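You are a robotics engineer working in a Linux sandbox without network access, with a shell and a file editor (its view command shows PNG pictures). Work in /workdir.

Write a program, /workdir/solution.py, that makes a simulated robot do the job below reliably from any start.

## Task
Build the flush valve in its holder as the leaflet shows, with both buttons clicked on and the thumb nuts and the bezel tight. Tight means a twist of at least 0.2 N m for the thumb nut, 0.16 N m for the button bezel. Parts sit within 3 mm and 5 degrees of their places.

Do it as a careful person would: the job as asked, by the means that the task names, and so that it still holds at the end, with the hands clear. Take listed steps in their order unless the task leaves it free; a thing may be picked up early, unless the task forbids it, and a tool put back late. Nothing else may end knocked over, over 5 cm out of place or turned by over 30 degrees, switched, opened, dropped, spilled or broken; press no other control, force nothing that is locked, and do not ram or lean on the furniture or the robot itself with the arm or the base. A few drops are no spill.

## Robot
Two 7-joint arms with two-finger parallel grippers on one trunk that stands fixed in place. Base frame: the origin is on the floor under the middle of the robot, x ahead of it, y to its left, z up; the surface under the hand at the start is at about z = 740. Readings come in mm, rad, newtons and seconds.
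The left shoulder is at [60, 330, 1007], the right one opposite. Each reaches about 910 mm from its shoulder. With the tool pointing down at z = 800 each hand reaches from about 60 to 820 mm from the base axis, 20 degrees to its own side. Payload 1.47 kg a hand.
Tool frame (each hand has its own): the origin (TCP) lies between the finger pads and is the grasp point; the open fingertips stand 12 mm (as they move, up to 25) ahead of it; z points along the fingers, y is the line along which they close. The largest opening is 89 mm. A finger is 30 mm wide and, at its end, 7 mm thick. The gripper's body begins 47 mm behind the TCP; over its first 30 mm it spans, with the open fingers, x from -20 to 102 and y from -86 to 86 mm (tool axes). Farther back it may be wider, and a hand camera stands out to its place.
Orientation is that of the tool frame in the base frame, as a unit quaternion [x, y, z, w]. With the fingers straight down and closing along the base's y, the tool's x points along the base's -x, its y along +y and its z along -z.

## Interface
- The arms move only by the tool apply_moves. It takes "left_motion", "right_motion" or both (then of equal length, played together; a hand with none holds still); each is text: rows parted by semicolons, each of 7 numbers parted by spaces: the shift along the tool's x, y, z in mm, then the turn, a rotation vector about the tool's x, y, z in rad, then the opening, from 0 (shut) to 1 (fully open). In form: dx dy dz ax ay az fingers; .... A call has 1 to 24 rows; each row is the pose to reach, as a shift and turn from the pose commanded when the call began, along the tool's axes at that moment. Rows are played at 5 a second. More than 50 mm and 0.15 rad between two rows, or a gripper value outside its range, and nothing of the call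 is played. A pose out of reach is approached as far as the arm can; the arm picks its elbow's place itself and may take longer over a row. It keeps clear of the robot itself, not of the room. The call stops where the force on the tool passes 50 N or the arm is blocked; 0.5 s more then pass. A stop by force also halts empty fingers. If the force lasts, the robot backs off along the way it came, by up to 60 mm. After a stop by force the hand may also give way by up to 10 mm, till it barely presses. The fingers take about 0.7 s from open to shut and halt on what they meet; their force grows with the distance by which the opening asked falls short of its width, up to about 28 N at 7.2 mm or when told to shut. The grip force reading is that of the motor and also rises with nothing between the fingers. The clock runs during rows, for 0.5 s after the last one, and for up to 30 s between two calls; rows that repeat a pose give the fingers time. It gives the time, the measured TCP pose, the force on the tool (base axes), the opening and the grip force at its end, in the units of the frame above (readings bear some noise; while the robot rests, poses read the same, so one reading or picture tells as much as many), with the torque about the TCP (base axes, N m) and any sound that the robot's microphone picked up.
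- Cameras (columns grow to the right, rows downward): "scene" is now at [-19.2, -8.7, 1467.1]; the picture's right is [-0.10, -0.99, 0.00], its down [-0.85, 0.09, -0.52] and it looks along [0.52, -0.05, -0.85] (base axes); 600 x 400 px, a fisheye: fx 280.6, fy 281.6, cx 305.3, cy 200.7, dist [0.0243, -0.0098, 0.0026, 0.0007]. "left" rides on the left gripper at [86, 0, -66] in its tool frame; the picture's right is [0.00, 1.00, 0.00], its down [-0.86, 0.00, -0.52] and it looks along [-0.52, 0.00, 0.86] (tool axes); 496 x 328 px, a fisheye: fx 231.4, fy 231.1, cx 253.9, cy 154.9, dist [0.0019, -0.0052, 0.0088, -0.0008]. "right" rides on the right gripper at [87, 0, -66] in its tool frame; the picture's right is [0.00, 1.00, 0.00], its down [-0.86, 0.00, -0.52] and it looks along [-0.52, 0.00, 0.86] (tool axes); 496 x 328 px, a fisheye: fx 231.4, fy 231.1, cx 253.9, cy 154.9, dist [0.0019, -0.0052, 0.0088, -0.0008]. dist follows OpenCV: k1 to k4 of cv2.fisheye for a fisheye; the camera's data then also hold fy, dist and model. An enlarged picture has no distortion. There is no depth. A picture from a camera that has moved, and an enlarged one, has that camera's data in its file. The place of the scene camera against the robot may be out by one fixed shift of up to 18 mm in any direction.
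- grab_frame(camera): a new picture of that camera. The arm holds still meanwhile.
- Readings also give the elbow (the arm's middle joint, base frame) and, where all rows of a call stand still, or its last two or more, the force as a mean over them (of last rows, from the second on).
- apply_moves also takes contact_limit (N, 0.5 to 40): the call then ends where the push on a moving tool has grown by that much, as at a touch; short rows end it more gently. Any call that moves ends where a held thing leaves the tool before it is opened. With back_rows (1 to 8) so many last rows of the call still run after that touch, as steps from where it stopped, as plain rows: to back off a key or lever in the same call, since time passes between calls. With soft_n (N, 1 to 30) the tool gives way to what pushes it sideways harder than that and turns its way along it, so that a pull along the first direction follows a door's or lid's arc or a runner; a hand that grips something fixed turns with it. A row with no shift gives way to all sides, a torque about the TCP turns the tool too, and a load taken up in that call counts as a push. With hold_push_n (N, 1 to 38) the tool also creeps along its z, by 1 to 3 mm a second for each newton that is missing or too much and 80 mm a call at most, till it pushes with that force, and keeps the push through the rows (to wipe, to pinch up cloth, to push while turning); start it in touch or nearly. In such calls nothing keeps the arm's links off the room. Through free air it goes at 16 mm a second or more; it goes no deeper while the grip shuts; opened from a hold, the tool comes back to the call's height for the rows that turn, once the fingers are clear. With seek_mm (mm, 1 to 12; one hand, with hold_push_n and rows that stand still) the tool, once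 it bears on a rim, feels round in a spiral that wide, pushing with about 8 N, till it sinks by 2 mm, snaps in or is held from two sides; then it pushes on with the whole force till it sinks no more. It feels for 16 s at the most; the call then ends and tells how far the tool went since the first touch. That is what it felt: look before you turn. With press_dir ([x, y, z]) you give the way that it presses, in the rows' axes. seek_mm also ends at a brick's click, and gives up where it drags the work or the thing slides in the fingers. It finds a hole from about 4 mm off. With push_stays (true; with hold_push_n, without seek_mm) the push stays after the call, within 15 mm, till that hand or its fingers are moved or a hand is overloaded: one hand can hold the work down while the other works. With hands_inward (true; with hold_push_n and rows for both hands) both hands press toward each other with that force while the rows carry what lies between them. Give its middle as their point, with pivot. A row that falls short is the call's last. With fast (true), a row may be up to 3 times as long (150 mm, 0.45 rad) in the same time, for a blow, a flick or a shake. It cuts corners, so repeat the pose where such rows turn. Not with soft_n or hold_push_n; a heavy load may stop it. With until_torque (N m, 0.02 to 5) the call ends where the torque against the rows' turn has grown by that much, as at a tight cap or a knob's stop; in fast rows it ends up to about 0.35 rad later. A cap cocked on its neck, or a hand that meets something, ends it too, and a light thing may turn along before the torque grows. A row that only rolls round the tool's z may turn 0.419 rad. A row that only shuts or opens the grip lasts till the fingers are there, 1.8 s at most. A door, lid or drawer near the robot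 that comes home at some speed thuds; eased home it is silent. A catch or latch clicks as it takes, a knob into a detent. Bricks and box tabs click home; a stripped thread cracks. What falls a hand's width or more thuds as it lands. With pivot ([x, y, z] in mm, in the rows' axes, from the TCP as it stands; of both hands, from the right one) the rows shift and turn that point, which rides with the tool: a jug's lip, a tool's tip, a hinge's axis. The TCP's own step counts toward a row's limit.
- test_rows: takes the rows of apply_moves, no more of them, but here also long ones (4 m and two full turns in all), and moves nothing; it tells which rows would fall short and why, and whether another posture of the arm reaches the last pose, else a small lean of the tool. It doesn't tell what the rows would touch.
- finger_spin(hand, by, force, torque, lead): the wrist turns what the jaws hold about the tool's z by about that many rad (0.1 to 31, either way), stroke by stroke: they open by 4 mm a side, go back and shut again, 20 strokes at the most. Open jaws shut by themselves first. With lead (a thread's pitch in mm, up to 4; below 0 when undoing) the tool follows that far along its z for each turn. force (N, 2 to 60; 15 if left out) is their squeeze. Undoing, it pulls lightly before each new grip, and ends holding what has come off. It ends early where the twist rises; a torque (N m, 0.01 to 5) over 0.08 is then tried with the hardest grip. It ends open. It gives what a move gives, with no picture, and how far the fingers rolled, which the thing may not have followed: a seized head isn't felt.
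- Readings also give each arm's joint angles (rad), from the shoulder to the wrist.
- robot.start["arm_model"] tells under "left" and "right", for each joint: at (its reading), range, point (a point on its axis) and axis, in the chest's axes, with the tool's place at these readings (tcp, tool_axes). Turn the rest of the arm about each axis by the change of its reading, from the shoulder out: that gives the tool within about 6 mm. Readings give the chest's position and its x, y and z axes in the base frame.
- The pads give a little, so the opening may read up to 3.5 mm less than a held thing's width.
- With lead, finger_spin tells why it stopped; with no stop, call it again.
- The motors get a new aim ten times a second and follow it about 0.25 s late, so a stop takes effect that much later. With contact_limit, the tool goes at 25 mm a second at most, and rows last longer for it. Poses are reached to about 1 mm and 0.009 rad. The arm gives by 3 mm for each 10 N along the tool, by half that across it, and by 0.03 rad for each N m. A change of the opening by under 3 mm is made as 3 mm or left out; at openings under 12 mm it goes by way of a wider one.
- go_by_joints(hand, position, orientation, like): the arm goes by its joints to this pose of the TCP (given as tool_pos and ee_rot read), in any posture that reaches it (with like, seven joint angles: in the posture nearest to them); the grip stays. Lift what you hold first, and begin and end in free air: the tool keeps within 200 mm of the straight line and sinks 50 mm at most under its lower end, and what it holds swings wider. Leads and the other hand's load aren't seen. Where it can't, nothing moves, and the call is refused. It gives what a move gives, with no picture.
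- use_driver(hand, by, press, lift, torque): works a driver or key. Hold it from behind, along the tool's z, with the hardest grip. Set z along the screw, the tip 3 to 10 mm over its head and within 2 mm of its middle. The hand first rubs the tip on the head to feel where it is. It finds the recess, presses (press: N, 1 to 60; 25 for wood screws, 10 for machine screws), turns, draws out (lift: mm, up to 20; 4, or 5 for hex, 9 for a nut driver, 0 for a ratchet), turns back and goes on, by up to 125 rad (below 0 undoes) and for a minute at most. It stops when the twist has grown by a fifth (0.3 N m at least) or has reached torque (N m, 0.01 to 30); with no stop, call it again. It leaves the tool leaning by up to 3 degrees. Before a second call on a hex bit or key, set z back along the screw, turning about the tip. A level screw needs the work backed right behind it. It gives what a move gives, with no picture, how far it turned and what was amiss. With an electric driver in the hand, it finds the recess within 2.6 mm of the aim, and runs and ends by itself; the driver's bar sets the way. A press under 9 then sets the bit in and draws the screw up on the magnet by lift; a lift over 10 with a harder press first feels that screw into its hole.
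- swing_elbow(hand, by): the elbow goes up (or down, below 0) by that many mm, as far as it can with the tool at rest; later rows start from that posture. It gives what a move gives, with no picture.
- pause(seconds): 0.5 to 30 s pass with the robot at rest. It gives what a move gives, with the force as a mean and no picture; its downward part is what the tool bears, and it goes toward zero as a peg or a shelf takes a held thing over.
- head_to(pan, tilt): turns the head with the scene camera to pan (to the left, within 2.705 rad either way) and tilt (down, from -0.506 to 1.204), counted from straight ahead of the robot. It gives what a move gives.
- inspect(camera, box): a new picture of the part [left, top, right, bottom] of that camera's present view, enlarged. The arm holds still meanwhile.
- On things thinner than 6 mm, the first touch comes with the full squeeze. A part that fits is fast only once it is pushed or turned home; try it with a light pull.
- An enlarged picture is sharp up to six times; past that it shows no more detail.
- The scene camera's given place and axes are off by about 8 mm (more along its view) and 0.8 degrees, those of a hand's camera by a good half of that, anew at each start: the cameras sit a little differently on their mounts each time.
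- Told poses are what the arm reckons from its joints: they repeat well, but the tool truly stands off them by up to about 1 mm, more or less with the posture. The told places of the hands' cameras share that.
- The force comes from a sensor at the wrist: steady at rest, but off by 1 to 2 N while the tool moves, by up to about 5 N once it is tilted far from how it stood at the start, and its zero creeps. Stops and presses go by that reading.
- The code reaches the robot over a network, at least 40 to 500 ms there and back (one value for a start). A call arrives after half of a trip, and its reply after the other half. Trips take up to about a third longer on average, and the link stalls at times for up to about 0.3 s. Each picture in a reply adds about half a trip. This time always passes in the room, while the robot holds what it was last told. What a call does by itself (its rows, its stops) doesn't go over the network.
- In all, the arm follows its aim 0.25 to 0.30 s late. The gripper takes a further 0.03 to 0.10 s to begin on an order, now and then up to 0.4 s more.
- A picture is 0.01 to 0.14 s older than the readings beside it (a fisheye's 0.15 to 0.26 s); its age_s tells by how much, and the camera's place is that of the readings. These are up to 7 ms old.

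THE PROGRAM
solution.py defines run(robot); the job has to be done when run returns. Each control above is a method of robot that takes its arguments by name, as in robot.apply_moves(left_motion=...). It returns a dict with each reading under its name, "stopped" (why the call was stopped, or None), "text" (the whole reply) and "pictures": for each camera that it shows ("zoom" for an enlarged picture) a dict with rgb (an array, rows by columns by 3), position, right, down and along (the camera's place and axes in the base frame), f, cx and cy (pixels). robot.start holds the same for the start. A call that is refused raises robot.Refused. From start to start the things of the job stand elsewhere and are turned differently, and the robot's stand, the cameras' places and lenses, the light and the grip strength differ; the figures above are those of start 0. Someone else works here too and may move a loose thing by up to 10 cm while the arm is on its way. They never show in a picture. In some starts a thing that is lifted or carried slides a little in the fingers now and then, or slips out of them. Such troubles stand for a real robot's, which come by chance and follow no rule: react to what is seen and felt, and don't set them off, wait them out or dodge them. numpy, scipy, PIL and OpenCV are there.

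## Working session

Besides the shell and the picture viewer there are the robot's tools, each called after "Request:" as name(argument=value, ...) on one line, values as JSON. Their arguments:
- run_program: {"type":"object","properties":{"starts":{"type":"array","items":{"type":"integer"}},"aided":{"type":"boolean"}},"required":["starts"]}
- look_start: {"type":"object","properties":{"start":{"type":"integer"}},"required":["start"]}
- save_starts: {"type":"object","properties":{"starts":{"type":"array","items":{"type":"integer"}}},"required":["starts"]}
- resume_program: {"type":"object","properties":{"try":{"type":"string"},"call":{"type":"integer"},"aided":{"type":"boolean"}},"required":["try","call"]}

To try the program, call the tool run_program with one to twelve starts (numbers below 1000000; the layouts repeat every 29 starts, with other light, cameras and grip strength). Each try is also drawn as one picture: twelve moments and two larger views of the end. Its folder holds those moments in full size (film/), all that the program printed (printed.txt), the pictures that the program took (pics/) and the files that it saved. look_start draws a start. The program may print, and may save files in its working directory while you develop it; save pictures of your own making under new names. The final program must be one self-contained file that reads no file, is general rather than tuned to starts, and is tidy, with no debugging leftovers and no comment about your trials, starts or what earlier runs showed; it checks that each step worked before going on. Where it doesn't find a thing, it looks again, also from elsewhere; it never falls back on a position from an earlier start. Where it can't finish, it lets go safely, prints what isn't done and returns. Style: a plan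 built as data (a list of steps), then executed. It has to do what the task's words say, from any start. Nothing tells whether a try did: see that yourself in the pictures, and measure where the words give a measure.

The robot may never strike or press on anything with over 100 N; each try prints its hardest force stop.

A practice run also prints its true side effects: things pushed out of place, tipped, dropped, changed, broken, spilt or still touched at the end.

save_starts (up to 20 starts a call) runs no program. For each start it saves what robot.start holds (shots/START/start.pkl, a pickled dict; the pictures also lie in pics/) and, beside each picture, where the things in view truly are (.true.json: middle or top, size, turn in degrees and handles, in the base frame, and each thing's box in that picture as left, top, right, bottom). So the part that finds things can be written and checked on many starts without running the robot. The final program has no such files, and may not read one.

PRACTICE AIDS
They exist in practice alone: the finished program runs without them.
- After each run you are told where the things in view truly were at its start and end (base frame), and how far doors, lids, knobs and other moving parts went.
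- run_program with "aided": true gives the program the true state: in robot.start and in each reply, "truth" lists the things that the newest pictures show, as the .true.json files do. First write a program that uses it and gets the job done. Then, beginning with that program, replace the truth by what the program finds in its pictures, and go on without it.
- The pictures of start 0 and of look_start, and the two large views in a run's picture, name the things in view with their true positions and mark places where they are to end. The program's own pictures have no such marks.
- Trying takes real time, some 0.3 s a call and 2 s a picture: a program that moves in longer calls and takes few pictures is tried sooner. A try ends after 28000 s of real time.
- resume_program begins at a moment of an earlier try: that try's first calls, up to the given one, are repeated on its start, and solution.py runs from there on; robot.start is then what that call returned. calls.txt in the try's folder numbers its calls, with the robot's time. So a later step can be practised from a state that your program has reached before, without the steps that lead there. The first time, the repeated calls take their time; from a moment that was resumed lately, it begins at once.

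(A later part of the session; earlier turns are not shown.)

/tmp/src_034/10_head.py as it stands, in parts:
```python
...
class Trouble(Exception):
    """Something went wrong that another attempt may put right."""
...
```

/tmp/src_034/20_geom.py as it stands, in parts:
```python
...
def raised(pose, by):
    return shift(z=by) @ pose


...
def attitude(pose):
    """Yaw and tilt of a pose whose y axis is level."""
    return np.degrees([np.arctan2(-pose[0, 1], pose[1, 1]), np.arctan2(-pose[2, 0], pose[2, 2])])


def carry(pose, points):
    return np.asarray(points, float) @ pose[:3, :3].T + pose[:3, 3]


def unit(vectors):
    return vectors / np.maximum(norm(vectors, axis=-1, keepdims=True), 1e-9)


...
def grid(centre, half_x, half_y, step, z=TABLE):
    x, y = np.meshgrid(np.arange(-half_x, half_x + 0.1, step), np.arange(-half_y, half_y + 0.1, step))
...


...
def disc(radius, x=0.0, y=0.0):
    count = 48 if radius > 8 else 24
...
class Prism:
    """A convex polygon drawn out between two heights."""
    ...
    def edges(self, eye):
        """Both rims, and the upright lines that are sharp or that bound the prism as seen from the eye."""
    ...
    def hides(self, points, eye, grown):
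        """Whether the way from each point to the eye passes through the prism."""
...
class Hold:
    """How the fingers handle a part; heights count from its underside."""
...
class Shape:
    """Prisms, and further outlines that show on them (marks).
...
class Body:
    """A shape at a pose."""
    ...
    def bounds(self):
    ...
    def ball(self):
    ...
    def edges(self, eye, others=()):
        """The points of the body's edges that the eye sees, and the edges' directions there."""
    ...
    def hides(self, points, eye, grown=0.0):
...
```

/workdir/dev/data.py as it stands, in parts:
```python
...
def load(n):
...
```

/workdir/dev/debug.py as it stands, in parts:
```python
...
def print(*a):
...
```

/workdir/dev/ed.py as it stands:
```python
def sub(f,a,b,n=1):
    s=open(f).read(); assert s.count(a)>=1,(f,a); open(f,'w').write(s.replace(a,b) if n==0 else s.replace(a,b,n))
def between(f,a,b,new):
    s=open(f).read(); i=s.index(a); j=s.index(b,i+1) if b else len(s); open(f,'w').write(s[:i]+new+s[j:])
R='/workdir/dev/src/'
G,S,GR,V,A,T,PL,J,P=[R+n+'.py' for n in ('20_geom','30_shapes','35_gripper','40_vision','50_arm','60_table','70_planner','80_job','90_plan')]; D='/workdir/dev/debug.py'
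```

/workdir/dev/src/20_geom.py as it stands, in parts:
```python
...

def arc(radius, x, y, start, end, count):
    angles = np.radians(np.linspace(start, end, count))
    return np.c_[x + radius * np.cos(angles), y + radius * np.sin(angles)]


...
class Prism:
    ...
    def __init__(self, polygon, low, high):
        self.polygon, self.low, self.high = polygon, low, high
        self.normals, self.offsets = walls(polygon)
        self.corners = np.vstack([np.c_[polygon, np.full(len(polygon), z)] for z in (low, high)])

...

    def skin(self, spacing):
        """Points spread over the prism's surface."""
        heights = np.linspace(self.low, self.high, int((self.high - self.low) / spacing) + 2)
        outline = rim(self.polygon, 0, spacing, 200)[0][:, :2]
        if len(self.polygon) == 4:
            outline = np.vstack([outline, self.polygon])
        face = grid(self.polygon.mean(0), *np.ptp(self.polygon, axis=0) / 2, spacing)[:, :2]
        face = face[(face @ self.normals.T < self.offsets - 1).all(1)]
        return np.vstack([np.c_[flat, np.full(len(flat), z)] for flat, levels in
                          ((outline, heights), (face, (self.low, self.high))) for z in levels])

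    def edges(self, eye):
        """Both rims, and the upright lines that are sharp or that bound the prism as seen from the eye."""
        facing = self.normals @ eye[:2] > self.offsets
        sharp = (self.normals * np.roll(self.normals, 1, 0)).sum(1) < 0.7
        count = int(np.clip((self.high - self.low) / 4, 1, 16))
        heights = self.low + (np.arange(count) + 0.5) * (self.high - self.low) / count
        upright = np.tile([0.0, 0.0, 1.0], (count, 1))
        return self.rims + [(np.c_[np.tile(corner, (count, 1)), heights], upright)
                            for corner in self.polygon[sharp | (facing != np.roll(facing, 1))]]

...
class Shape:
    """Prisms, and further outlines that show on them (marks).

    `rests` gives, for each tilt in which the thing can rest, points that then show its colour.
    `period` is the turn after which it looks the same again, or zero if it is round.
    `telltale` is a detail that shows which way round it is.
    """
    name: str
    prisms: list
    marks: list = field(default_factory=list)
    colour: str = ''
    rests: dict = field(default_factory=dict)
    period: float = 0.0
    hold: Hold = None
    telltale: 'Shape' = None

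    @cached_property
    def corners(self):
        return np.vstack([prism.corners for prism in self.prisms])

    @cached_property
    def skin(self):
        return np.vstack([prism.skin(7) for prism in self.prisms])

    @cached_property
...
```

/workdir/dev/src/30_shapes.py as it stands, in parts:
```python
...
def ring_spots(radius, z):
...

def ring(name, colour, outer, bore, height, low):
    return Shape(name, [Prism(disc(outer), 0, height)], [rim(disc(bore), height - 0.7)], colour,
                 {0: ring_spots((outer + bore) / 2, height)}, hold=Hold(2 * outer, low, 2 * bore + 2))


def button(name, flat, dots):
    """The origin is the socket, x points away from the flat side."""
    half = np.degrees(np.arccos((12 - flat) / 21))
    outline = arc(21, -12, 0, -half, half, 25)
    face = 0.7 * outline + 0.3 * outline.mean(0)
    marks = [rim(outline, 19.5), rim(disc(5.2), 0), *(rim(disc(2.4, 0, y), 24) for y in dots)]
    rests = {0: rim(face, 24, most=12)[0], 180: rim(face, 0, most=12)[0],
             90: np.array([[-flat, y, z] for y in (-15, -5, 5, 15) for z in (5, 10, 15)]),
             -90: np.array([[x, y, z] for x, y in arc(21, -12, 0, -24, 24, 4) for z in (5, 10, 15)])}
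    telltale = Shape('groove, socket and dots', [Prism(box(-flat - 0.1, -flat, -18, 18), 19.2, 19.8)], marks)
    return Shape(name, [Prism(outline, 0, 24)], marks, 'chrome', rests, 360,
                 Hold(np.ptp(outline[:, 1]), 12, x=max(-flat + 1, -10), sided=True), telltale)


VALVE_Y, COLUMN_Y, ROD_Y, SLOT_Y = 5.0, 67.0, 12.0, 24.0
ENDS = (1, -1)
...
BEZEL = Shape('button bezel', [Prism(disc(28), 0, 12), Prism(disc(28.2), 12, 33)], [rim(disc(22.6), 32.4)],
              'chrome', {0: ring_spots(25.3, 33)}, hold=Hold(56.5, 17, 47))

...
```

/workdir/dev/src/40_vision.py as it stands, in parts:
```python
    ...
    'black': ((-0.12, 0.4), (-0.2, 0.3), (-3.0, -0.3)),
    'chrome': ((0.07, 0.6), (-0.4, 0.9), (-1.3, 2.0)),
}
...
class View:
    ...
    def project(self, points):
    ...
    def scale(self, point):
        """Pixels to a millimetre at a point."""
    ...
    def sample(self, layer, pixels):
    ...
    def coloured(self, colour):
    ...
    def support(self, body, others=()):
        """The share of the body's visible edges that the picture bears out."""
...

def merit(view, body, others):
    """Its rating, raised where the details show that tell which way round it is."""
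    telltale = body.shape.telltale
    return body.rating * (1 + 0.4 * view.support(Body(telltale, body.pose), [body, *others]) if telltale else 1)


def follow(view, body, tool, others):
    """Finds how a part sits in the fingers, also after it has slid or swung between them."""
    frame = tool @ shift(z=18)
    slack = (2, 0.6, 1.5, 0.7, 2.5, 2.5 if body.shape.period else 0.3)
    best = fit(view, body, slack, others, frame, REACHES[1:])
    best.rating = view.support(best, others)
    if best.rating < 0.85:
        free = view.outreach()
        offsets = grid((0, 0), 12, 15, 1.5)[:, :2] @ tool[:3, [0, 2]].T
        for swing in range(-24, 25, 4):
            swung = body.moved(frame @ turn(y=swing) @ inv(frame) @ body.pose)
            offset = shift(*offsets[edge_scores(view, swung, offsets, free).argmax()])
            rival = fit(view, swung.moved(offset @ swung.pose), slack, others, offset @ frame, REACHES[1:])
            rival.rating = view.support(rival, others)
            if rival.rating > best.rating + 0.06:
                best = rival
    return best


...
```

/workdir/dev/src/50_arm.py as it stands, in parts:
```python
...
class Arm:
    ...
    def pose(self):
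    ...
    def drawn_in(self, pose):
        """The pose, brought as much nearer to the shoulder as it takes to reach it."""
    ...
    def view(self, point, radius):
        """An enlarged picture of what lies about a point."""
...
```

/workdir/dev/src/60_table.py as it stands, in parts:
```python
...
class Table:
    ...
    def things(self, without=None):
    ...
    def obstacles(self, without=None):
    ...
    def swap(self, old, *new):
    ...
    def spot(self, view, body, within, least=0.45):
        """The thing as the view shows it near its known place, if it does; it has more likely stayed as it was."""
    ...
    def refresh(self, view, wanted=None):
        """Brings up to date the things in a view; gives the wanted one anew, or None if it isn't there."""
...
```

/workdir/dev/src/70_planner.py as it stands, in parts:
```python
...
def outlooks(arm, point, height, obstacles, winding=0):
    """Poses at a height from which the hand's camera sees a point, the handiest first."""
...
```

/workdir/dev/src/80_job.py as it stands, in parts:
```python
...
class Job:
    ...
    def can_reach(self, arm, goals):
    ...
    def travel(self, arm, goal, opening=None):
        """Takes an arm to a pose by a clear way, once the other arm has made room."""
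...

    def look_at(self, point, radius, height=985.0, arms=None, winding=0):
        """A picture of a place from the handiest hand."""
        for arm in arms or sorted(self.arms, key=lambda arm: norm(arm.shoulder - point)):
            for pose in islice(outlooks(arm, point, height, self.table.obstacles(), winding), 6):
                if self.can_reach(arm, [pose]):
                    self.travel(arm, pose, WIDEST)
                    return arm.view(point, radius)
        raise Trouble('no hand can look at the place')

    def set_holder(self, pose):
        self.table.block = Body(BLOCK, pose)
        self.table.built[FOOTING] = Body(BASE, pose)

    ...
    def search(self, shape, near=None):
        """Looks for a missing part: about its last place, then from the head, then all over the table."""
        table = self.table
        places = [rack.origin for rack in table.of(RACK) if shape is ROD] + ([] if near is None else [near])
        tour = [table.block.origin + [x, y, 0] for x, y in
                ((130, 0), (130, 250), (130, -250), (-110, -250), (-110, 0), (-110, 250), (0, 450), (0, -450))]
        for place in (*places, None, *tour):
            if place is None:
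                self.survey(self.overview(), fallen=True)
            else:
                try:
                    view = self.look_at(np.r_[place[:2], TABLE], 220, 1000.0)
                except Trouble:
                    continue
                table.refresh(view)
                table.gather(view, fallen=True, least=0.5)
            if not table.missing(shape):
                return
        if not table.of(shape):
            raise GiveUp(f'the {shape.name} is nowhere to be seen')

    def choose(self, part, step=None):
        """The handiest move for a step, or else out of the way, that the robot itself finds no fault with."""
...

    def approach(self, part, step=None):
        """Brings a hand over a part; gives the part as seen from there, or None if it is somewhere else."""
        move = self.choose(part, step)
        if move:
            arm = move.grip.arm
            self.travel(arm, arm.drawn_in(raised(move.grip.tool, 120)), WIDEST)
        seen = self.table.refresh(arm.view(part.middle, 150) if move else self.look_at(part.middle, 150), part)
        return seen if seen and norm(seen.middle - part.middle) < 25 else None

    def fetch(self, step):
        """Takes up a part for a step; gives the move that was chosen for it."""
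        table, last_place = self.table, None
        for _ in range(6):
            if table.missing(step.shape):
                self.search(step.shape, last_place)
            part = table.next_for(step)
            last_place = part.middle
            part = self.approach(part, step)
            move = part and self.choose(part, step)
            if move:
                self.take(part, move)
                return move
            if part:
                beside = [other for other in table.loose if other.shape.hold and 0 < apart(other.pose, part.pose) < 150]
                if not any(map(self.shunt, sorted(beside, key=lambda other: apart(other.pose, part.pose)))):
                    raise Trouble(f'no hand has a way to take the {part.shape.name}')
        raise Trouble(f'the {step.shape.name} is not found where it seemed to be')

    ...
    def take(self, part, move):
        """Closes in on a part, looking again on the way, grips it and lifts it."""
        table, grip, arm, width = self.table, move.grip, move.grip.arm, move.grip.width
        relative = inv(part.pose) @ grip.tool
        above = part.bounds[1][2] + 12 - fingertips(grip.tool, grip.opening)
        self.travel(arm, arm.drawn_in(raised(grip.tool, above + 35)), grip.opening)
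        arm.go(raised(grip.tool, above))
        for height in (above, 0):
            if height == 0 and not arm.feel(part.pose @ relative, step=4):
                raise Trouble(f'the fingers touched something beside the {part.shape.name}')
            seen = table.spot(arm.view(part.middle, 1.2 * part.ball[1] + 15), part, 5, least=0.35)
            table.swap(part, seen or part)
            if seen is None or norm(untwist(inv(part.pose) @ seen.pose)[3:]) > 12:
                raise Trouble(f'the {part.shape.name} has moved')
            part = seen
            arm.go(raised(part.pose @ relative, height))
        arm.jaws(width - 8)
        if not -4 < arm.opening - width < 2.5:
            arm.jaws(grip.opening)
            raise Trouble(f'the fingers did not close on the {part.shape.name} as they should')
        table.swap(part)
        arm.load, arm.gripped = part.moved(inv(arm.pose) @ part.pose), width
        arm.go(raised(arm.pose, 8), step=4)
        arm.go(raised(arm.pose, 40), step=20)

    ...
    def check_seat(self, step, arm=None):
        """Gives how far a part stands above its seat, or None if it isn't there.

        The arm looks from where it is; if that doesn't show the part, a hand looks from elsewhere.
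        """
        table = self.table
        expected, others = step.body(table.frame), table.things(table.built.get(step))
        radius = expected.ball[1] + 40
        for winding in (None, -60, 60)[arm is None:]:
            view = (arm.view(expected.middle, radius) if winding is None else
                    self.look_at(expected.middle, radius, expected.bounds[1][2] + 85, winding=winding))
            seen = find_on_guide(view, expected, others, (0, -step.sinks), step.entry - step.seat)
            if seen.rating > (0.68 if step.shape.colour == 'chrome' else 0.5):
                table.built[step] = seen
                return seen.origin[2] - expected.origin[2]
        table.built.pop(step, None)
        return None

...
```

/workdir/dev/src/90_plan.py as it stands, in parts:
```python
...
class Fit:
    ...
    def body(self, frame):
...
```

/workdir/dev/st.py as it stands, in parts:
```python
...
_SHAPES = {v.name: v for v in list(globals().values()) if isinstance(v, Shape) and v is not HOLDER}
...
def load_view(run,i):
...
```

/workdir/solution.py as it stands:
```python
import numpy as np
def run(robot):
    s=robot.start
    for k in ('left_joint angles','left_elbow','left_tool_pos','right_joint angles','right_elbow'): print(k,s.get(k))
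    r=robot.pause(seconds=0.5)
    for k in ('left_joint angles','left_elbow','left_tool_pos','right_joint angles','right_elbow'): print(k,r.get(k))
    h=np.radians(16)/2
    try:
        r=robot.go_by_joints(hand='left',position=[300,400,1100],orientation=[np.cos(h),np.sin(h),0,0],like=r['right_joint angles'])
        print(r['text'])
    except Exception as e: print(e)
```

```bash
cd /workdir && cat > /tmp/b4.py <<'E'
import pickle,numpy as np
wrap=lambda a:(a+180)%360-180
rows=pickle.load(open('/tmp/b3.pkl','rb')); n=0
for r,c,kind,name,T,sc,hs in rows:
    tt=T['tilt'] if not (r=='034_start9' and c>779 and name[0]=='s') else -90
    def right(h):
        if abs(wrap(h['att'][1]-tt))>12: return False
        d=abs(wrap(h['att'][0]-T['yaw']-(180 if name[0]=='s' and tt in(0,90) else 0)))
        return d<15 or (tt==90 and abs(d-90)<15)
    def sc_(h):
        blue=h['tint'][1]-h['tint'][0]>0.3
        return h['m']*h['mir']**2*(0.75 if abs(h['f'])>0.45 and blue!=(h['f']>0) else 1)
    g=max([sc_(h) for h in hs if right(h)],default=0); b=max([h for h in hs if not right(h)],key=sc_,default=None)
    if b and g<1.25*sc_(b):
        n+=1; G=max([h for h in hs if right(h)],key=sc_,default=None)
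        f=lambda h:'%s m%.2f mir%.2f f%.2f b%.2f'%(h['att'].round(),h['m'],h['mir'],h['f'],h['tint'][1]-h['tint'][0]) if h else None
        print(r,c,name[:5],tt,'sc%.1f'%sc,'%.2f/%.2f'%(g,sc_(b)),f(G),'|',f(b))
print(n,len(rows))
E
python /tmp/b4.py
```

```text
034_start11 577 large 0 sc4.6 0.36/0.30 [ 5. -0.] m1.30 mir0.52 f0.72 b0.56 | [-174.   90.] m0.74 mir0.63 f-0.06 b-0.40
034_start19 623 small 90 sc5.1 1.37/1.28 [-2. 90.] m1.37 mir1.00 f-0.03 b-0.20 | [179. -90.] m1.30 mir0.99 f-0.04 b-0.20
034_start19 627 small 90 sc5.0 1.23/1.01 [-2. 90.] m1.40 mir0.94 f-0.02 b-0.17 | [179. -90.] m1.20 mir0.92 f-0.03 b-0.18
034_start9 682 small 90 sc5.1 1.37/1.17 [11. 90.] m1.37 mir1.00 f0.09 b0.05 | [-169.   90.] m1.17 mir1.00 f-0.10 b0.01
034_start9 848 small -90 sc5.0 1.10/0.96 [138. -90.] m1.27 mir0.93 f-0.25 b-0.26 | [-42. -90.] m0.96 mir1.00 f0.25 b-0.26
030_start1 524 small 90 sc1.5 0.05/0.21 [-88.  90.] m0.48 mir0.31 f0.36 b-0.03 | [ 123. -180.] m0.41 mir0.72 f-0.86 b-0.70
030_start1 524 large 0 sc1.7 0.43/0.45 [173.   0.] m0.74 mir0.76 f0.90 b0.31 | [175. -90.] m0.63 mir0.84 f0.19 b-0.08
030_start13 506 large 0 sc1.4 0.64/0.58 [91. -0.] m1.12 mir0.87 f0.85 b0.25 | [18. 90.] m0.67 mir0.93 f0.04 b-0.22
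030_start13 579 small 90 sc1.4 1.15/0.95 [-66.  90.] m1.23 mir0.97 f0.04 b-0.09 | [113. -90.] m1.30 mir0.86 f0.05 b-0.16
030_start13 593 small 90 sc1.6 0.82/0.86 [-66.  90.] m0.90 mir0.95 f0.12 b0.19 | [114. -90.] m0.91 mir0.97 f0.13 b-0.17
030_start13 607 small 90 sc1.6 1.03/0.84 [-66.  90.] m1.03 mir1.00 f0.13 b0.16 | [115. -90.] m0.88 mir0.98 f0.12 b-0.17
030_start13 621 small 90 sc1.6 1.04/0.88 [-66.  90.] m1.04 mir1.00 f0.13 b0.18 | [114. -90.] m0.92 mir0.98 f0.13 b-0.13
030_start4 577 large 0 sc1.4 0.39/0.50 [-106.   -0.] m0.79 mir0.81 f0.96 b0.28 | [90. 90.] m0.73 mir0.83 f0.06 b-0.58
030_start4 608 large 0 sc1.4 0.36/0.46 [-106.   -0.] m0.74 mir0.81 f0.96 b0.29 | [-90.  90.] m0.57 mir0.90 f-0.06 b-0.58
030_start4 618 large 0 sc1.4 0.49/0.61 [-106.   -0.] m0.74 mir0.82 f0.96 b0.31 | [90. 90.] m0.72 mir0.92 f0.06 b-0.57
030_start4 623 large 0 sc1.4 0.49/0.49 [-106.    0.] m0.72 mir0.82 f0.94 b0.55 | [90. 90.] m0.68 mir0.85 f0.12 b-0.58
030_start4 628 large 0 sc1.4 0.37/0.55 [-106.    0.] m0.75 mir0.81 f0.96 b0.29 | [90. 90.] m0.77 mir0.84 f0.07 b-0.57
030_start4 633 large 0 sc1.4 0.36/0.44 [-107.   -0.] m0.58 mir0.79 f0.95 b0.44 | [90. 90.] m0.57 mir0.88 f0.12 b-0.57
030_start9 256 large 0 sc1.4 0.62/0.67 [-84.  -0.] m1.10 mir0.87 f0.85 b0.25 | [ 79. 180.] m0.74 mir0.95 f-0.85 b0.03
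030_start9 270 large 0 sc1.4 0.64/0.63 [-85.  -0.] m1.08 mir0.89 f0.84 b0.24 | [-88. 180.] m0.74 mir0.92 f-0.83 b0.01
030_start9 284 large 0 sc1.4 0.57/0.61 [-84.  -0.] m1.03 mir0.85 f0.84 b0.24 | [ -87. -180.] m0.72 mir0.92 f-0.84 b0.08
030_start9 358 small 90 sc1.5 0.58/0.51 [13. 90.] m0.61 mir0.98 f-0.26 b-0.20 | [ 97. -90.] m0.65 mir0.89 f0.04 b-0.45
034_start1 481 small 90 sc1.5 0.00/0.32 None | [106. 180.] m0.45 mir0.84 f-0.87 b-0.83
034_start1 481 large 0 sc1.7 0.40/0.48 [172.   0.] m0.70 mir0.75 f0.90 b0.32 | [176. -90.] m0.65 mir0.85 f0.20 b-0.07
034_start1 516 large 0 sc1.3 0.45/0.48 [170.   0.] m0.92 mir0.81 f0.84 b0.16 | [ -24. -180.] m0.63 mir0.87 f-0.85 b0.14
034_start11 535 small 90 sc1.1 0.95/0.90 [-73.  90.] m1.01 mir0.97 f-0.00 b-0.09 | [105. -90.] m1.22 mir0.86 f-0.02 b-0.08
034_start17 343 small 90 sc1.2 0.00/0.88 None | [-56. 180.] m0.88 mir1.00 f-0.89 b-0.17
034_start17 343 large 0 sc1.3 0.63/0.53 [-32.   0.] m0.95 mir0.94 f0.96 b0.26 | [154. 180.] m0.65 mir0.90 f-0.96 b0.16
034_start17 470 large 0 sc0.9 0.83/1.06 [-34.  -0.] m1.15 mir0.98 f0.53 b0.15 | [ 147. -180.] m1.12 mir0.97 f-0.53 b0.15
034_start18 291 large 0 sc0.9 0.91/1.12 [58. -0.] m1.30 mir0.97 f0.68 b0.18 | [-122. -180.] m1.16 mir0.98 f-0.68 b0.18
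034_start18 398 small 90 sc0.9 0.67/0.75 [-30.  90.] m0.73 mir0.96 f0.17 b0.03 | [144. -90.] m1.09 mir0.83 f0.07 b0.01
034_start18 585 large 0 sc1.3 0.57/0.49 [56. -0.] m0.96 mir0.89 f0.94 b0.29 | [-123.  180.] m0.59 mir0.91 f-0.94 b0.27
034_start19 280 large 0 sc0.9 0.78/1.07 [-17.  -0.] m1.03 mir1.00 f0.63 b0.16 | [164. 180.] m1.07 mir1.00 f-0.63 b0.19
034_start19 495 small 90 sc1.3 1.08/0.88 [-1. 90.] m1.11 mir0.98 f0.36 b0.34 | [179.  90.] m0.89 mir1.00 f-0.36 b0.30
034_start3 518 large 0 sc1.0 0.72/0.67 [23.  0.] m0.92 mir0.88 f0.67 b0.54 | [164. -90.] m0.90 mir0.86 f0.05 b-0.15
034_start4 443 large 0 sc1.3 0.96/0.83 [-100.    0.] m1.09 mir0.94 f0.83 b0.66 | [ 81. 180.] m1.11 mir1.00 f-0.83 b0.67
034_start5 318 large 0 sc1.2 0.74/0.71 [-81.   0.] m1.09 mir0.95 f0.74 b0.15 | [  99. -180.] m0.84 mir0.92 f-0.74 b0.14
034_start8 277 large 0 sc1.2 0.70/0.57 [-157.    0.] m0.84 mir0.91 f0.90 b0.45 | [   4. -180.] m0.76 mir0.87 f-0.91 b-0.08
034_start8 609 small 90 sc1.5 0.53/0.54 [140.  90.] m0.55 mir0.99 f-0.25 b-0.15 | [-44.  90.] m0.55 mir1.00 f0.24 b-0.17
034_start9 277 large 0 sc1.4 0.59/0.70 [-84.  -0.] m1.04 mir0.87 f0.84 b0.24 | [  89. -180.] m0.72 mir0.98 f-0.85 b0.12
034_start9 830 small -90 sc1.4 0.52/0.74 [150. -90.] m0.72 mir0.85 f0.10 b-0.01 | [-42. -90.] m0.76 mir0.99 f-0.13 b-0.02
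034_start9 843 small -90 sc1.4 0.85/0.70 [138. -90.] m0.94 mir0.95 f-0.05 b-0.12 | [-43.  90.] m1.10 mir0.80 f-0.05 b-0.10
034_start9 869 small -90 sc1.4 0.45/0.80 [137. -90.] m0.99 mir0.67 f0.09 b-0.01 | [-43. -90.] m0.95 mir0.91 f-0.11 b-0.07
43 254
```

```bash
cd /workdir && cat > /tmp/e.py <<'E'
exec(open('/workdir/dev/ed.py').read())
sub(G,'''    `telltale` is a detail that shows which way round it is.
''','''    `telltale` outlines and coloured `patches` show which way round it is.
''')
sub(G,'''    telltale: 'Shape' = None
''','''    telltale: 'Shape' = None
    patches: dict = field(default_factory=dict)
''')
between(G,'    def skin(self, spacing)','    def edges(self, eye):','''    def face(self, spacing):
        points = grid(self.polygon.mean(0), *np.ptp(self.polygon, axis=0) / 2, spacing)[:, :2]
        return points[(points @ self.normals.T < self.offsets - 1).all(1)]

    def skin(self, spacing):
        """Points spread over the prism's surface."""
        heights = np.linspace(self.low, self.high, int((self.high - self.low) / spacing) + 2)
        outline = rim(self.polygon, 0, spacing, 200)[0][:, :2]
        if len(self.polygon) == 4:
            outline = np.vstack([outline, self.polygon])
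        return np.vstack([levels(outline, heights), levels(self.face(spacing), (self.low, self.high))])

    @cached_property
    def facets(self):
        """Points well inside the prism's sides and ends, and the outward normals there."""
        outline, directions = rim(self.polygon, 0)
        face = self.face(4)
        return (np.vstack([levels(outline[:, :2], np.linspace(self.low + 3, self.high - 3, 5)),
                           levels(face, (self.low, self.high))]),
                np.vstack([np.tile(np.cross(directions, [0, 0, 1]), (5, 1)), levels(0 * face, (-1, 1))]))

''')
sub(G,'''        self.corners = np.vstack([np.c_[polygon, np.full(len(polygon), z)] for z in (low, high)])''','''        self.corners = levels(polygon, (low, high))''')
sub(G,'''def arc(radius''','''def levels(flat, heights):
    """The same level points at each of the heights."""
    return np.vstack([np.c_[flat, np.full(len(flat), z)] for z in heights])


def arc(radius''')
between(S,'    rests = {0: rim(face','VALVE_Y, COLUMN_Y','''    rests = {0: rim(face, 24, most=12)[0], 90: levels([[-flat, y] for y in (-15, -5, 5, 15)], (5, 10, 15)),
             180: rim(face, 0, most=12)[0], -90: levels(arc(21, -12, 0, -24, 24, 4), (5, 10, 15))}
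    telltale = Shape('groove, socket and dots', [Prism(box(-flat - 0.1, -flat, -18, 18), 19.2, 19.8)], marks)
    patches = {'blue': levels(np.vstack([disc(1, 0, y) for y in dots]), [24.1]), 'hole': levels(disc(1.5), [-0.1])}
    return Shape(name, [Prism(outline, 0, 24)], marks, 'chrome', rests, 360,
                 Hold(np.ptp(outline[:, 1]), 12, x=max(-flat + 1, -10), sided=True), telltale, patches)


''')
sub(V,"""    'chrome': (""","""    'hole': ((-0.5, 0.8), (-0.8, 0.6), (-5.0, -1.3)),
    'chrome': (""")
between(V,'def merit(','def follow(','''def mirroring(view, body):
    """The share of a chrome thing that mirrors the table where it should, and the room where it should."""
    points, normals = body.shape.prisms[0].facets
    points, normals = carry(body.pose, points), normals @ body.pose[:3, :3].T
    rays = unit(points - view.eye)
    facing = -(rays * normals).sum(1)
    rise = rays[:, 2] + 2 * facing * normals[:, 2]
    right = view.sample(view.coloured('chrome') | view.coloured('hole'), view.project(points)) == (rise > 0)
    return np.average(right, weights=np.maximum(facing, 0) * (np.abs(rise) > 0.25) + 1e-9)


def merit(view, body, others):
    """Its rating, weighted by the signs that tell which way round a button is."""
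    if not body.shape.telltale:
        return body.rating
    signs = view.support(Body(body.shape.telltale, body.pose), [body, *others])
    for colour, spots in body.shape.patches.items():
        spots = carry(body.pose, spots)
        signs += (view.sample(view.coloured(colour), view.project(spots)) & ~body.hides(spots, view.eye)).mean()
    usual = -45 < attitude(body.pose)[1] < 135
    return body.rating * (1 + 0.4 * signs) * mirroring(view, body) ** 1.5 * (1 if usual else 0.88)


''')
E
python /tmp/e.py && cat > /tmp/b5.py <<'E'
exec(open('/workdir/dev/st.py').read())
n=0
for r,c,kind,name,T,H in pickle.load(open('/tmp/buttons.pkl','rb')):
    v,t,D=load_view(r,c); s=_SHAPES[name]; others=[b for b in t.things() if b.shape is not s]; hs=[]
    tt=T['tilt'] if not (r=='034_start9' and c>779 and name[0]=='s') else -90
    def right(a):
        if abs(wrap(a[1]-tt))>12: return False
        d=abs(wrap(a[0]-T['yaw']-(180 if name[0]=='s' and tt in(0,90) else 0)))
        return d<15 or (tt==90 and abs(d-90)<15)
    for p,rt in H:
        b=Body(s,p); b.rating=rt; hs.append((merit(v,b,others),right(attitude(p)),attitude(p).round().tolist()))
    g=max([h for h in hs if h[1]],default=(0,)); b=max([h for h in hs if not h[1]],default=(0,))
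    if g[0]<1.15*b[0]: n+=1; print(r,c,name[:5],tt,'sc%.1f'%v.scale(np.array(T['centre'])),'%.2f/%.2f'%(g[0],b[0]),g[2:],b[2:])
print(n)
E
python /tmp/b5.py
```

```text
030_start1 524 small 90 sc1.5 0.15/0.21 ([-88.0, 90.0],) ([123.0, -180.0],)
030_start4 577 large 0 sc1.4 0.68/0.59 ([-106.0, -0.0],) ([90.0, 90.0],)
030_start4 618 large 0 sc1.4 0.67/0.63 ([-106.0, -0.0],) ([90.0, 90.0],)
030_start4 628 large 0 sc1.4 0.70/0.63 ([-106.0, 0.0],) ([90.0, 90.0],)
030_start9 358 small 90 sc1.5 0.53/0.49 ([13.0, 90.0],) ([97.0, -90.0],)
034_start1 481 small 90 sc1.5 0.00/0.21 () ([-73.0, -0.0],)
034_start11 535 small 90 sc1.1 0.97/0.86 ([-73.0, 90.0],) ([105.0, -90.0],)
034_start17 343 small 90 sc1.2 0.00/0.77 () ([-56.0, 180.0],)
034_start18 291 small 90 sc1.0 0.99/0.95 ([-24.0, 90.0],) ([156.0, 90.0],)
034_start18 398 small 90 sc0.9 0.69/0.73 ([-30.0, 90.0],) ([144.0, -90.0],)
034_start19 280 large 0 sc0.9 1.01/0.91 ([-17.0, -0.0],) ([164.0, 180.0],)
034_start4 656 small 180 sc1.3 0.84/0.84 ([-10.0, -180.0],) ([169.0, 0.0],)
034_start8 609 small 90 sc1.5 0.48/0.51 ([140.0, 90.0],) ([-44.0, 90.0],)
034_start9 709 small 180 sc1.4 0.77/0.78 ([33.0, -180.0],) ([-149.0, -0.0],)
034_start9 830 small -90 sc1.4 0.52/0.63 ([150.0, -90.0],) ([-42.0, -90.0],)
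034_start9 843 small -90 sc1.4 0.77/0.79 ([138.0, -90.0],) ([-43.0, 90.0],)
034_start9 869 small -90 sc1.4 0.52/0.71 ([137.0, -90.0],) ([-43.0, -90.0],)
17
```

```bash
cd /workdir && cat > /tmp/e.py <<'E'
exec(open('/workdir/dev/ed.py').read())
between(S,'def ring(name','def button(','''def ring_rests(outer, bore, height):
    return {0: ring_spots((outer + bore) / 2, height),
            90: levels(arc(outer, 0, 0, 156, 204, 4), np.linspace(3, height - 3, 3))}


def ring(name, colour, outer, bore, height, low):
    return Shape(name, [Prism(disc(outer), 0, height)], [rim(disc(bore), z) for z in (0.7, height - 0.7)], colour,
                 ring_rests(outer, bore, height), hold=Hold(2 * outer, low, 2 * bore + 2))


''')
sub(S,"'chrome', {0: ring_spots(25.3, 33)}, hold","'chrome', ring_rests(28, 22.6, 33), hold")
between(J,'    def approach(','    def fetch(','''    def approach(self, part, step=None):
        """Brings a hand over a part; gives the part as seen from there, or None if it is somewhere else."""
        move = self.choose(part, step)
        arm = move.grip.arm if move else self.bring_camera(part.middle)
        if move:
            self.travel(arm, arm.drawn_in(raised(move.grip.tool, 120)), WIDEST)
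        seen = self.table.refresh(arm.view(part.middle, 150), part)
        if seen and seen.shape.telltale:
            seen = self.look_closely(arm, seen) or seen
        return seen if seen and norm(seen.middle - part.middle) < 25 else None

    def look_closely(self, arm, part):
        seen = self.table.spot(arm.view(part.middle, 1.2 * part.ball[1] + 15), part, 7, least=0.35)
        self.table.swap(part, seen or part)
        return seen

''')
sub(J,'''            seen = table.spot(arm.view(part.middle, 1.2 * part.ball[1] + 15), part, 5, least=0.35)
            table.swap(part, seen or part)
''','''            seen = self.look_closely(arm, part)
''')
between(J,'    def look_at(','    def set_holder(','''    def bring_camera(self, point, height=985.0, arms=None, winding=0):
        """Takes the handiest arm to where its camera sees a point; gives that arm."""
        for arm in arms or sorted(self.arms, key=lambda arm: norm(arm.shoulder - point)):
            for pose in islice(outlooks(arm, point, height, self.table.obstacles(), winding), 6):
                if self.can_reach(arm, [pose]):
                    self.travel(arm, pose, WIDEST)
                    return arm
        raise Trouble('no hand can look at the place')

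    def look_at(self, point, radius, **where):
        return self.bring_camera(point, **where).view(point, radius)

''')
sub(J,"220, 1000.0)","220, height=1000.0)")
sub(J,"radius, expected.bounds[1][2] + 85, winding","radius, height=expected.bounds[1][2] + 85, winding")
E
python /tmp/e.py && python dev/build.py resume=034_start4:19 stop=20
```

```text
/workdir/runs/034_start4/state19.pkl call 623
2098 lines
```

Request:
resume_program(try="034_start4", call=643, aided=true)

```text
start 4: the program ran to its end; ended at 1587 s after 263 calls; force stops 0; side effects: none; picture: runs/038_start4/film.png
truly, at the start (base frame, mm): valve seal middle [582.0, 289.0, 748.0], turned -54.0 degrees; overflow tube middle [479.0, 427.0, 789.0], turned -122.0 degrees; large float middle [677.0, 400.0, 753.0], turned -38.0 degrees; float collar middle [439.0, 288.0, 747.0], turned -69.0 degrees; small float middle [530.0, 181.0, 751.0], turned 74.0 degrees; float collar middle [665.0, 281.0, 747.0], turned 6.0 degrees; column spacer middle [455.0, -289.0, 790.0], turned -123.0 degrees; push rod middle [565.0, -216.0, 763.0], turned -90.0 degrees; column spacer middle [718.0, -53.0, 790.0], turned 148.0 degrees; push rod middle [565.0, -264.0, 763.0], turned -90.0 degrees; valve bridge middle [482.0, 35.0, 755.0], turned 72.0 degrees; thumb nut middle [518.0, -84.0, 747.0], turned -163.0 degrees; thumb nut middle [644.0, 167.0, 747.0], turned -87.0 degrees; small flush button middle [524.0, -411.0, 749.0], turned -146.0 degrees; large flush button middle [590.0, -84.0, 752.0], turned -107.0 degrees; button bezel middle [710.0, -139.0, 756.0], turned -60.0 degrees
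truly, at the end (base frame, mm): valve seal middle [594.0, 50.0, 790.0], turned -83.0 degrees; overflow tube middle [595.0, 49.0, 835.0], turned -166.0 degrees; large float middle [594.0, 49.0, 805.0], turned -68.0 degrees; float collar middle [595.0, 49.0, 862.0], turned -82.0 degrees; small float middle [595.0, 49.0, 844.0], turned 45.0 degrees; float collar middle [594.0, 49.0, 825.0], turned -23.0 degrees; column spacer middle [594.0, -22.0, 826.0], turned -96.0 degrees; push rod middle [594.0, 62.0, 907.0], turned -60.0 degrees; column spacer middle [594.0, 112.0, 826.0], turned 161.0 degrees; push rod middle [594.0, 38.0, 907.0], turned -29.0 degrees; valve bridge middle [594.0, 45.0, 891.0], turned -90.0 degrees; thumb nut middle [594.0, -22.0, 892.0], turned 169.0 degrees; thumb nut middle [594.0, 112.0, 892.0], turned -69.0 degrees; small flush button middle [594.0, 63.0, 920.0], turned -89.0 degrees; large flush button middle [594.0, 41.0, 919.0], turned -91.0 degrees; button bezel middle [710.0, -139.0, 756.0], turned -60.0 degrees
stopped: (dev stop)
```

```bash
cd /workdir && python dev/sm.py 038; python dev/build.py resume=034_start9:19 stop=20
```

```text
== 038_start4
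19@624: SEARCH(628) R0> L60> [677 the small flush button has moved] L60> [692 the small flush button has moved] L60> [707 the small flush button has moved] L60> [722 the small flush button has moved] L60> [748 the left arm fell short of a pose] R0> L60> [815 the small flush button has slipped out of the fingers] SEARCH(816) R60> R0 ok s1.0/.93 [885 (dev stop)]
99@885: END real 1990
/workdir/runs/034_start9/state19.pkl call 672
2098 lines
```

Request:
resume_program(try="034_start9", call=879, aided=true)

```text
start 9: the program ran to its end; ended at 2042 s after 128 calls; force stops 0; side effects: none; picture: runs/039_start9/film.png
truly, at the start (base frame, mm): valve seal middle [648.0, 303.0, 748.0], turned -4.0 degrees; overflow tube middle [761.0, 305.0, 789.0], turned 140.0 degrees; large float middle [554.0, 406.0, 753.0], turned 100.0 degrees; float collar middle [779.0, 152.0, 747.0], turned 134.0 degrees; small float middle [796.0, 396.0, 751.0], turned 87.0 degrees; float collar middle [726.0, 580.0, 747.0], turned -104.0 degrees; column spacer middle [731.0, -125.0, 790.0], turned -145.0 degrees; column spacer middle [697.0, -21.0, 790.0], turned 12.0 degrees; valve bridge middle [554.0, 96.0, 755.0], turned -169.0 degrees; thumb nut middle [555.0, -8.0, 747.0], turned -14.0 degrees; thumb nut middle [572.0, 232.0, 747.0], turned -98.0 degrees; small flush button middle [871.0, -78.0, 749.0], turned -169.0 degrees; large flush button middle [569.0, -140.0, 752.0], turned -82.0 degrees; button bezel middle [720.0, -286.0, 756.0], turned 88.0 degrees; valve base middle [695.0, 145.0, 822.0], turned -90.0 degrees
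truly, at the end (base frame, mm): valve seal middle [695.0, 151.0, 790.0], turned -22.0 degrees; overflow tube middle [695.0, 151.0, 835.0], turned 125.0 degrees; large float middle [696.0, 151.0, 805.0], turned 73.0 degrees; float collar middle [695.0, 151.0, 862.0], turned 125.0 degrees; small float middle [695.0, 151.0, 844.0], turned 57.0 degrees; float collar middle [695.0, 151.0, 825.0], turned -154.0 degrees; column spacer middle [694.0, 78.0, 826.0], turned -134.0 degrees; column spacer middle [696.0, 212.0, 826.0], turned 26.0 degrees; valve bridge middle [695.0, 145.0, 891.0], turned -91.0 degrees; thumb nut middle [695.0, 78.0, 892.0], turned -14.0 degrees; thumb nut middle [696.0, 212.0, 892.0], turned -112.0 degrees; small flush button middle [695.0, 163.0, 920.0], turned -90.0 degrees; large flush button middle [694.0, 141.0, 919.0], turned -88.0 degrees; button bezel middle [720.0, -286.0, 756.0], turned 88.0 degrees
stopped: (dev stop)
```

```bash
cd /workdir && python dev/sm.py 039
```

```text
== 039_start9
19@673: REFUSED(675) [675 it found no way there; nothing moved] SEARCH(682) [686 PRINT no move small flush button] SEARCH(691) R0> [725 the small flush button has slipped out of the fingers] SEARCH(726) R60> L0 ok s-0.7/.98 [799 (dev stop)]
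99@799: END real 2689
```

```bash
cd /workdir && head -50 runs/038_start4/log.txt | cut -c1-210; head -24 runs/039_start9/log.txt | cut -c1-210
```

```text
 623  1231 PRINT done: find the holder and the parts
 623  1231 PRINT done: make room about the holder
 623  1231 PRINT done: push the seal onto its seat
 623  1231 PRINT done: put the overflow tube on the seal
 623  1231 PRINT done: put the large float on the tube
 623  1231 PRINT done: put the first collar on the tube
 623  1231 PRINT done: put the small float on the tube
 623  1231 PRINT done: put the second collar on the tube
 623  1231 PRINT done: put a spacer on its column
 623  1231 PRINT done: put a spacer on its column
 623  1231 PRINT done: put the bridge on the columns
 623  1231 PRINT done: put a thumb nut on its column
 623  1231 PRINT done: tighten the thumb nut
 623  1231 PRINT done: put a thumb nut on its column
 623  1231 PRINT done: tighten the thumb nut
 623  1231 PRINT done: put a push rod into the bridge
 623  1231 PRINT done: put a push rod into the bridge
 623  1231 PRINT done: put the large button on its rod
 623  1231 PRINT done: click the large button on
 624  1232 STEP 19 put the small button on its rod real 1737
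 625  1232   choose right [ 530.4 -407.5  773.5] h34 t0.0 w41/55 -> [439.1  23.8 774.5] h60 t0.0 cost 0.3 STOP 2.8s
 628  1237   refresh None
 628  1237 SEARCH small flush button
 632  1241   refresh None
 633  1241   choose right [ 454.1 -240.5  765.8] h-10 t0.0 w41/55 -> [439.4  24.4 766.8] h60 t0.0 cost 0.3 STOP 3.2s
 636  1247   refresh small flush button [ 447.5 -238.8  764. ] rot[ -17.  -179.2    0. ] r0.82 truth [446.0, -239.0, 752.0] y-11.0 t180 z740.0
 638  1249   spot small flush button [ 447.  -238.9  764. ] rot[ -16.4 -179.2    0. ] r0.94
 639  1249   choose right [ 453.6 -240.1  765.8] h-10 t0.0 w41/55 -> [439.4  24.4 766.8] h60 t0.0 cost 0.3 STOP 3.0s
 639  1249 TAKE R0>
 643  1255   spot small flush button [ 446.6 -238.9  764. ] rot[ -17.8 -179.1   -0. ] r0.99
 647  1260   spot small flush button [ 446.3 -238.7  764. ] rot[ 16.6 179.2   0. ] r0.99
 654  1269   held small flush button [435.   18.4 835.4] rot[-90.8 154.8  -0.2] r0.99 d [-0.4  0.   0.2 -0.3  0.3 -0.9] truth [435.0, 19.0, 824.0] y60.0 t180 z812.0
 659  1278     test_rows {} | None F None w None  ['left hand would fall short: row 4, 5, 6, 7, 8, 9, 10, 11 (row 4: the arm would meet the other arm; short by 46.0 mm and 0.279 rad; another posture of ']
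 661  1282   choose left [445.7  35.7 766.9] h240 t60.0 w41/55 -> [ 423.2 -188.9  770.1] h210 t-30.0 cost 7.7 STOP 3.1s
 665  1290   refresh small flush button [436.7  21.  764. ] rot[  89.5 -156.2    0. ] r0.94 truth [435.0, 19.0, 752.0] y59.0 t180 z740.0
 667  1292   spot small flush button [436.5  21.4 764. ] rot[-88. 157.   0.] r0.81
 668  1292     test_rows {} | None F None w None  ['left hand would fall short: row 6, 7, 8 (row 6: joint 1 at its end (1 is at the shoulder); short by 76.0 mm and 0.559 rad; another posture of the arm ']
 669  1292     test_rows {} | None F None w None  ['left hand would fall short: row 6, 7, 8 (row 6: joint 1 at its end (1 is at the shoulder); short by 54.0 mm and 0.471 rad; another posture of the arm ']
 670  1292     test_rows {} | None F None w None  ['left hand would fall short: row 6, 7, 8 (row 6: joint 1 at its end (1 is at the shoulder); short by 20.0 mm and 0.297 rad; another posture of the arm ']
 671  1292     test_rows {} | None F None w None  ['left hand would fall short: row 6, 7, 8 (row 6: joint 1 at its end (1 is at the shoulder); short by 20.0 mm and 0.367 rad; another posture of the arm ']
 672  1292   choose left [447.   38.5 766.9] h239 t60.0 w41/55 -> [443.5 106.5 770.1] h60 t-30.0 cost 8.6 STOP 2.0s
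 672  1292 TAKE L60>
 677  1298   spot small flush button [436.7  20.9 740. ] rot[   0.     0.  -121.5] r0.90
 677  1298 PRINT put the small button on its rod: the small flush button has moved
 679  1301   choose left [440.2  26.6 780.8] h59 t0.0 w41/55 -> [596.   56.7 957.3] h-90 t-0.0 cost 5.4 FINAL 0.1s
 683  1309   refresh small flush button [436.4  20.  764. ] rot[-87.2 157.4  -0. ] r0.88 truth [435.0, 19.0, 752.0] y59.0 t180 z740.0
 685  1311   spot small flush button [436.6  19.8 764. ] rot[-89.1 156.4   0. ] r0.97
 686  1311   choose left [446.9  37.1 766.9] h239 t60.0 w41/55 -> [ 423.2 -188.9  770.1] h210 t-30.0 cost 7.7 STOP 1.2s
 686  1311 TAKE L60>
 692  1322   spot small flush button [436.5  20.7 740. ] rot[   0.     0.  -121.2] r0.89
 672  1846 PRINT done: find the holder and the parts
 672  1846 PRINT done: make room about the holder
 672  1846 PRINT done: push the seal onto its seat
 672  1846 PRINT done: put the overflow tube on the seal
 672  1846 PRINT done: put the large float on the tube
 672  1846 PRINT done: put the first collar on the tube
 672  1846 PRINT done: put the small float on the tube
 672  1846 PRINT done: put the second collar on the tube
 672  1846 PRINT done: put a spacer on its column
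 672  1846 PRINT done: put a spacer on its column
 672  1846 PRINT done: put the bridge on the columns
 672  1846 PRINT done: put a thumb nut on its column
 672  1846 PRINT done: tighten the thumb nut
 672  1846 PRINT done: put a thumb nut on its column
 672  1846 PRINT done: tighten the thumb nut
 672  1846 PRINT done: put a push rod into the bridge
 672  1846 PRINT done: put a push rod into the bridge
 672  1846 PRINT done: put the large button on its rod
 672  1846 PRINT done: click the large button on
 673  1848 STEP 19 put the small button on its rod real 2540
 674  1848   choose right [866.3 -80.3 770.4] h10 t45.0 w41/55 -> [533.4 128.9 771.4] h60 t45.0 cost 6.5 STOP 2.4s
 675  1848    REFUSED go_by_joints go_by_joints was refused: it found no way there; nothing moved
 675  1848 PRINT put the small button on its rod: go_by_joints was refused: it found no way there; nothing moved
 678  1852   choose right [866.3 -80.3 770.4] h10 t45.0 w41/55 -> [533.4 128.9 771.4] h60 t45.0 cost 6.5 STOP 2.4s
```

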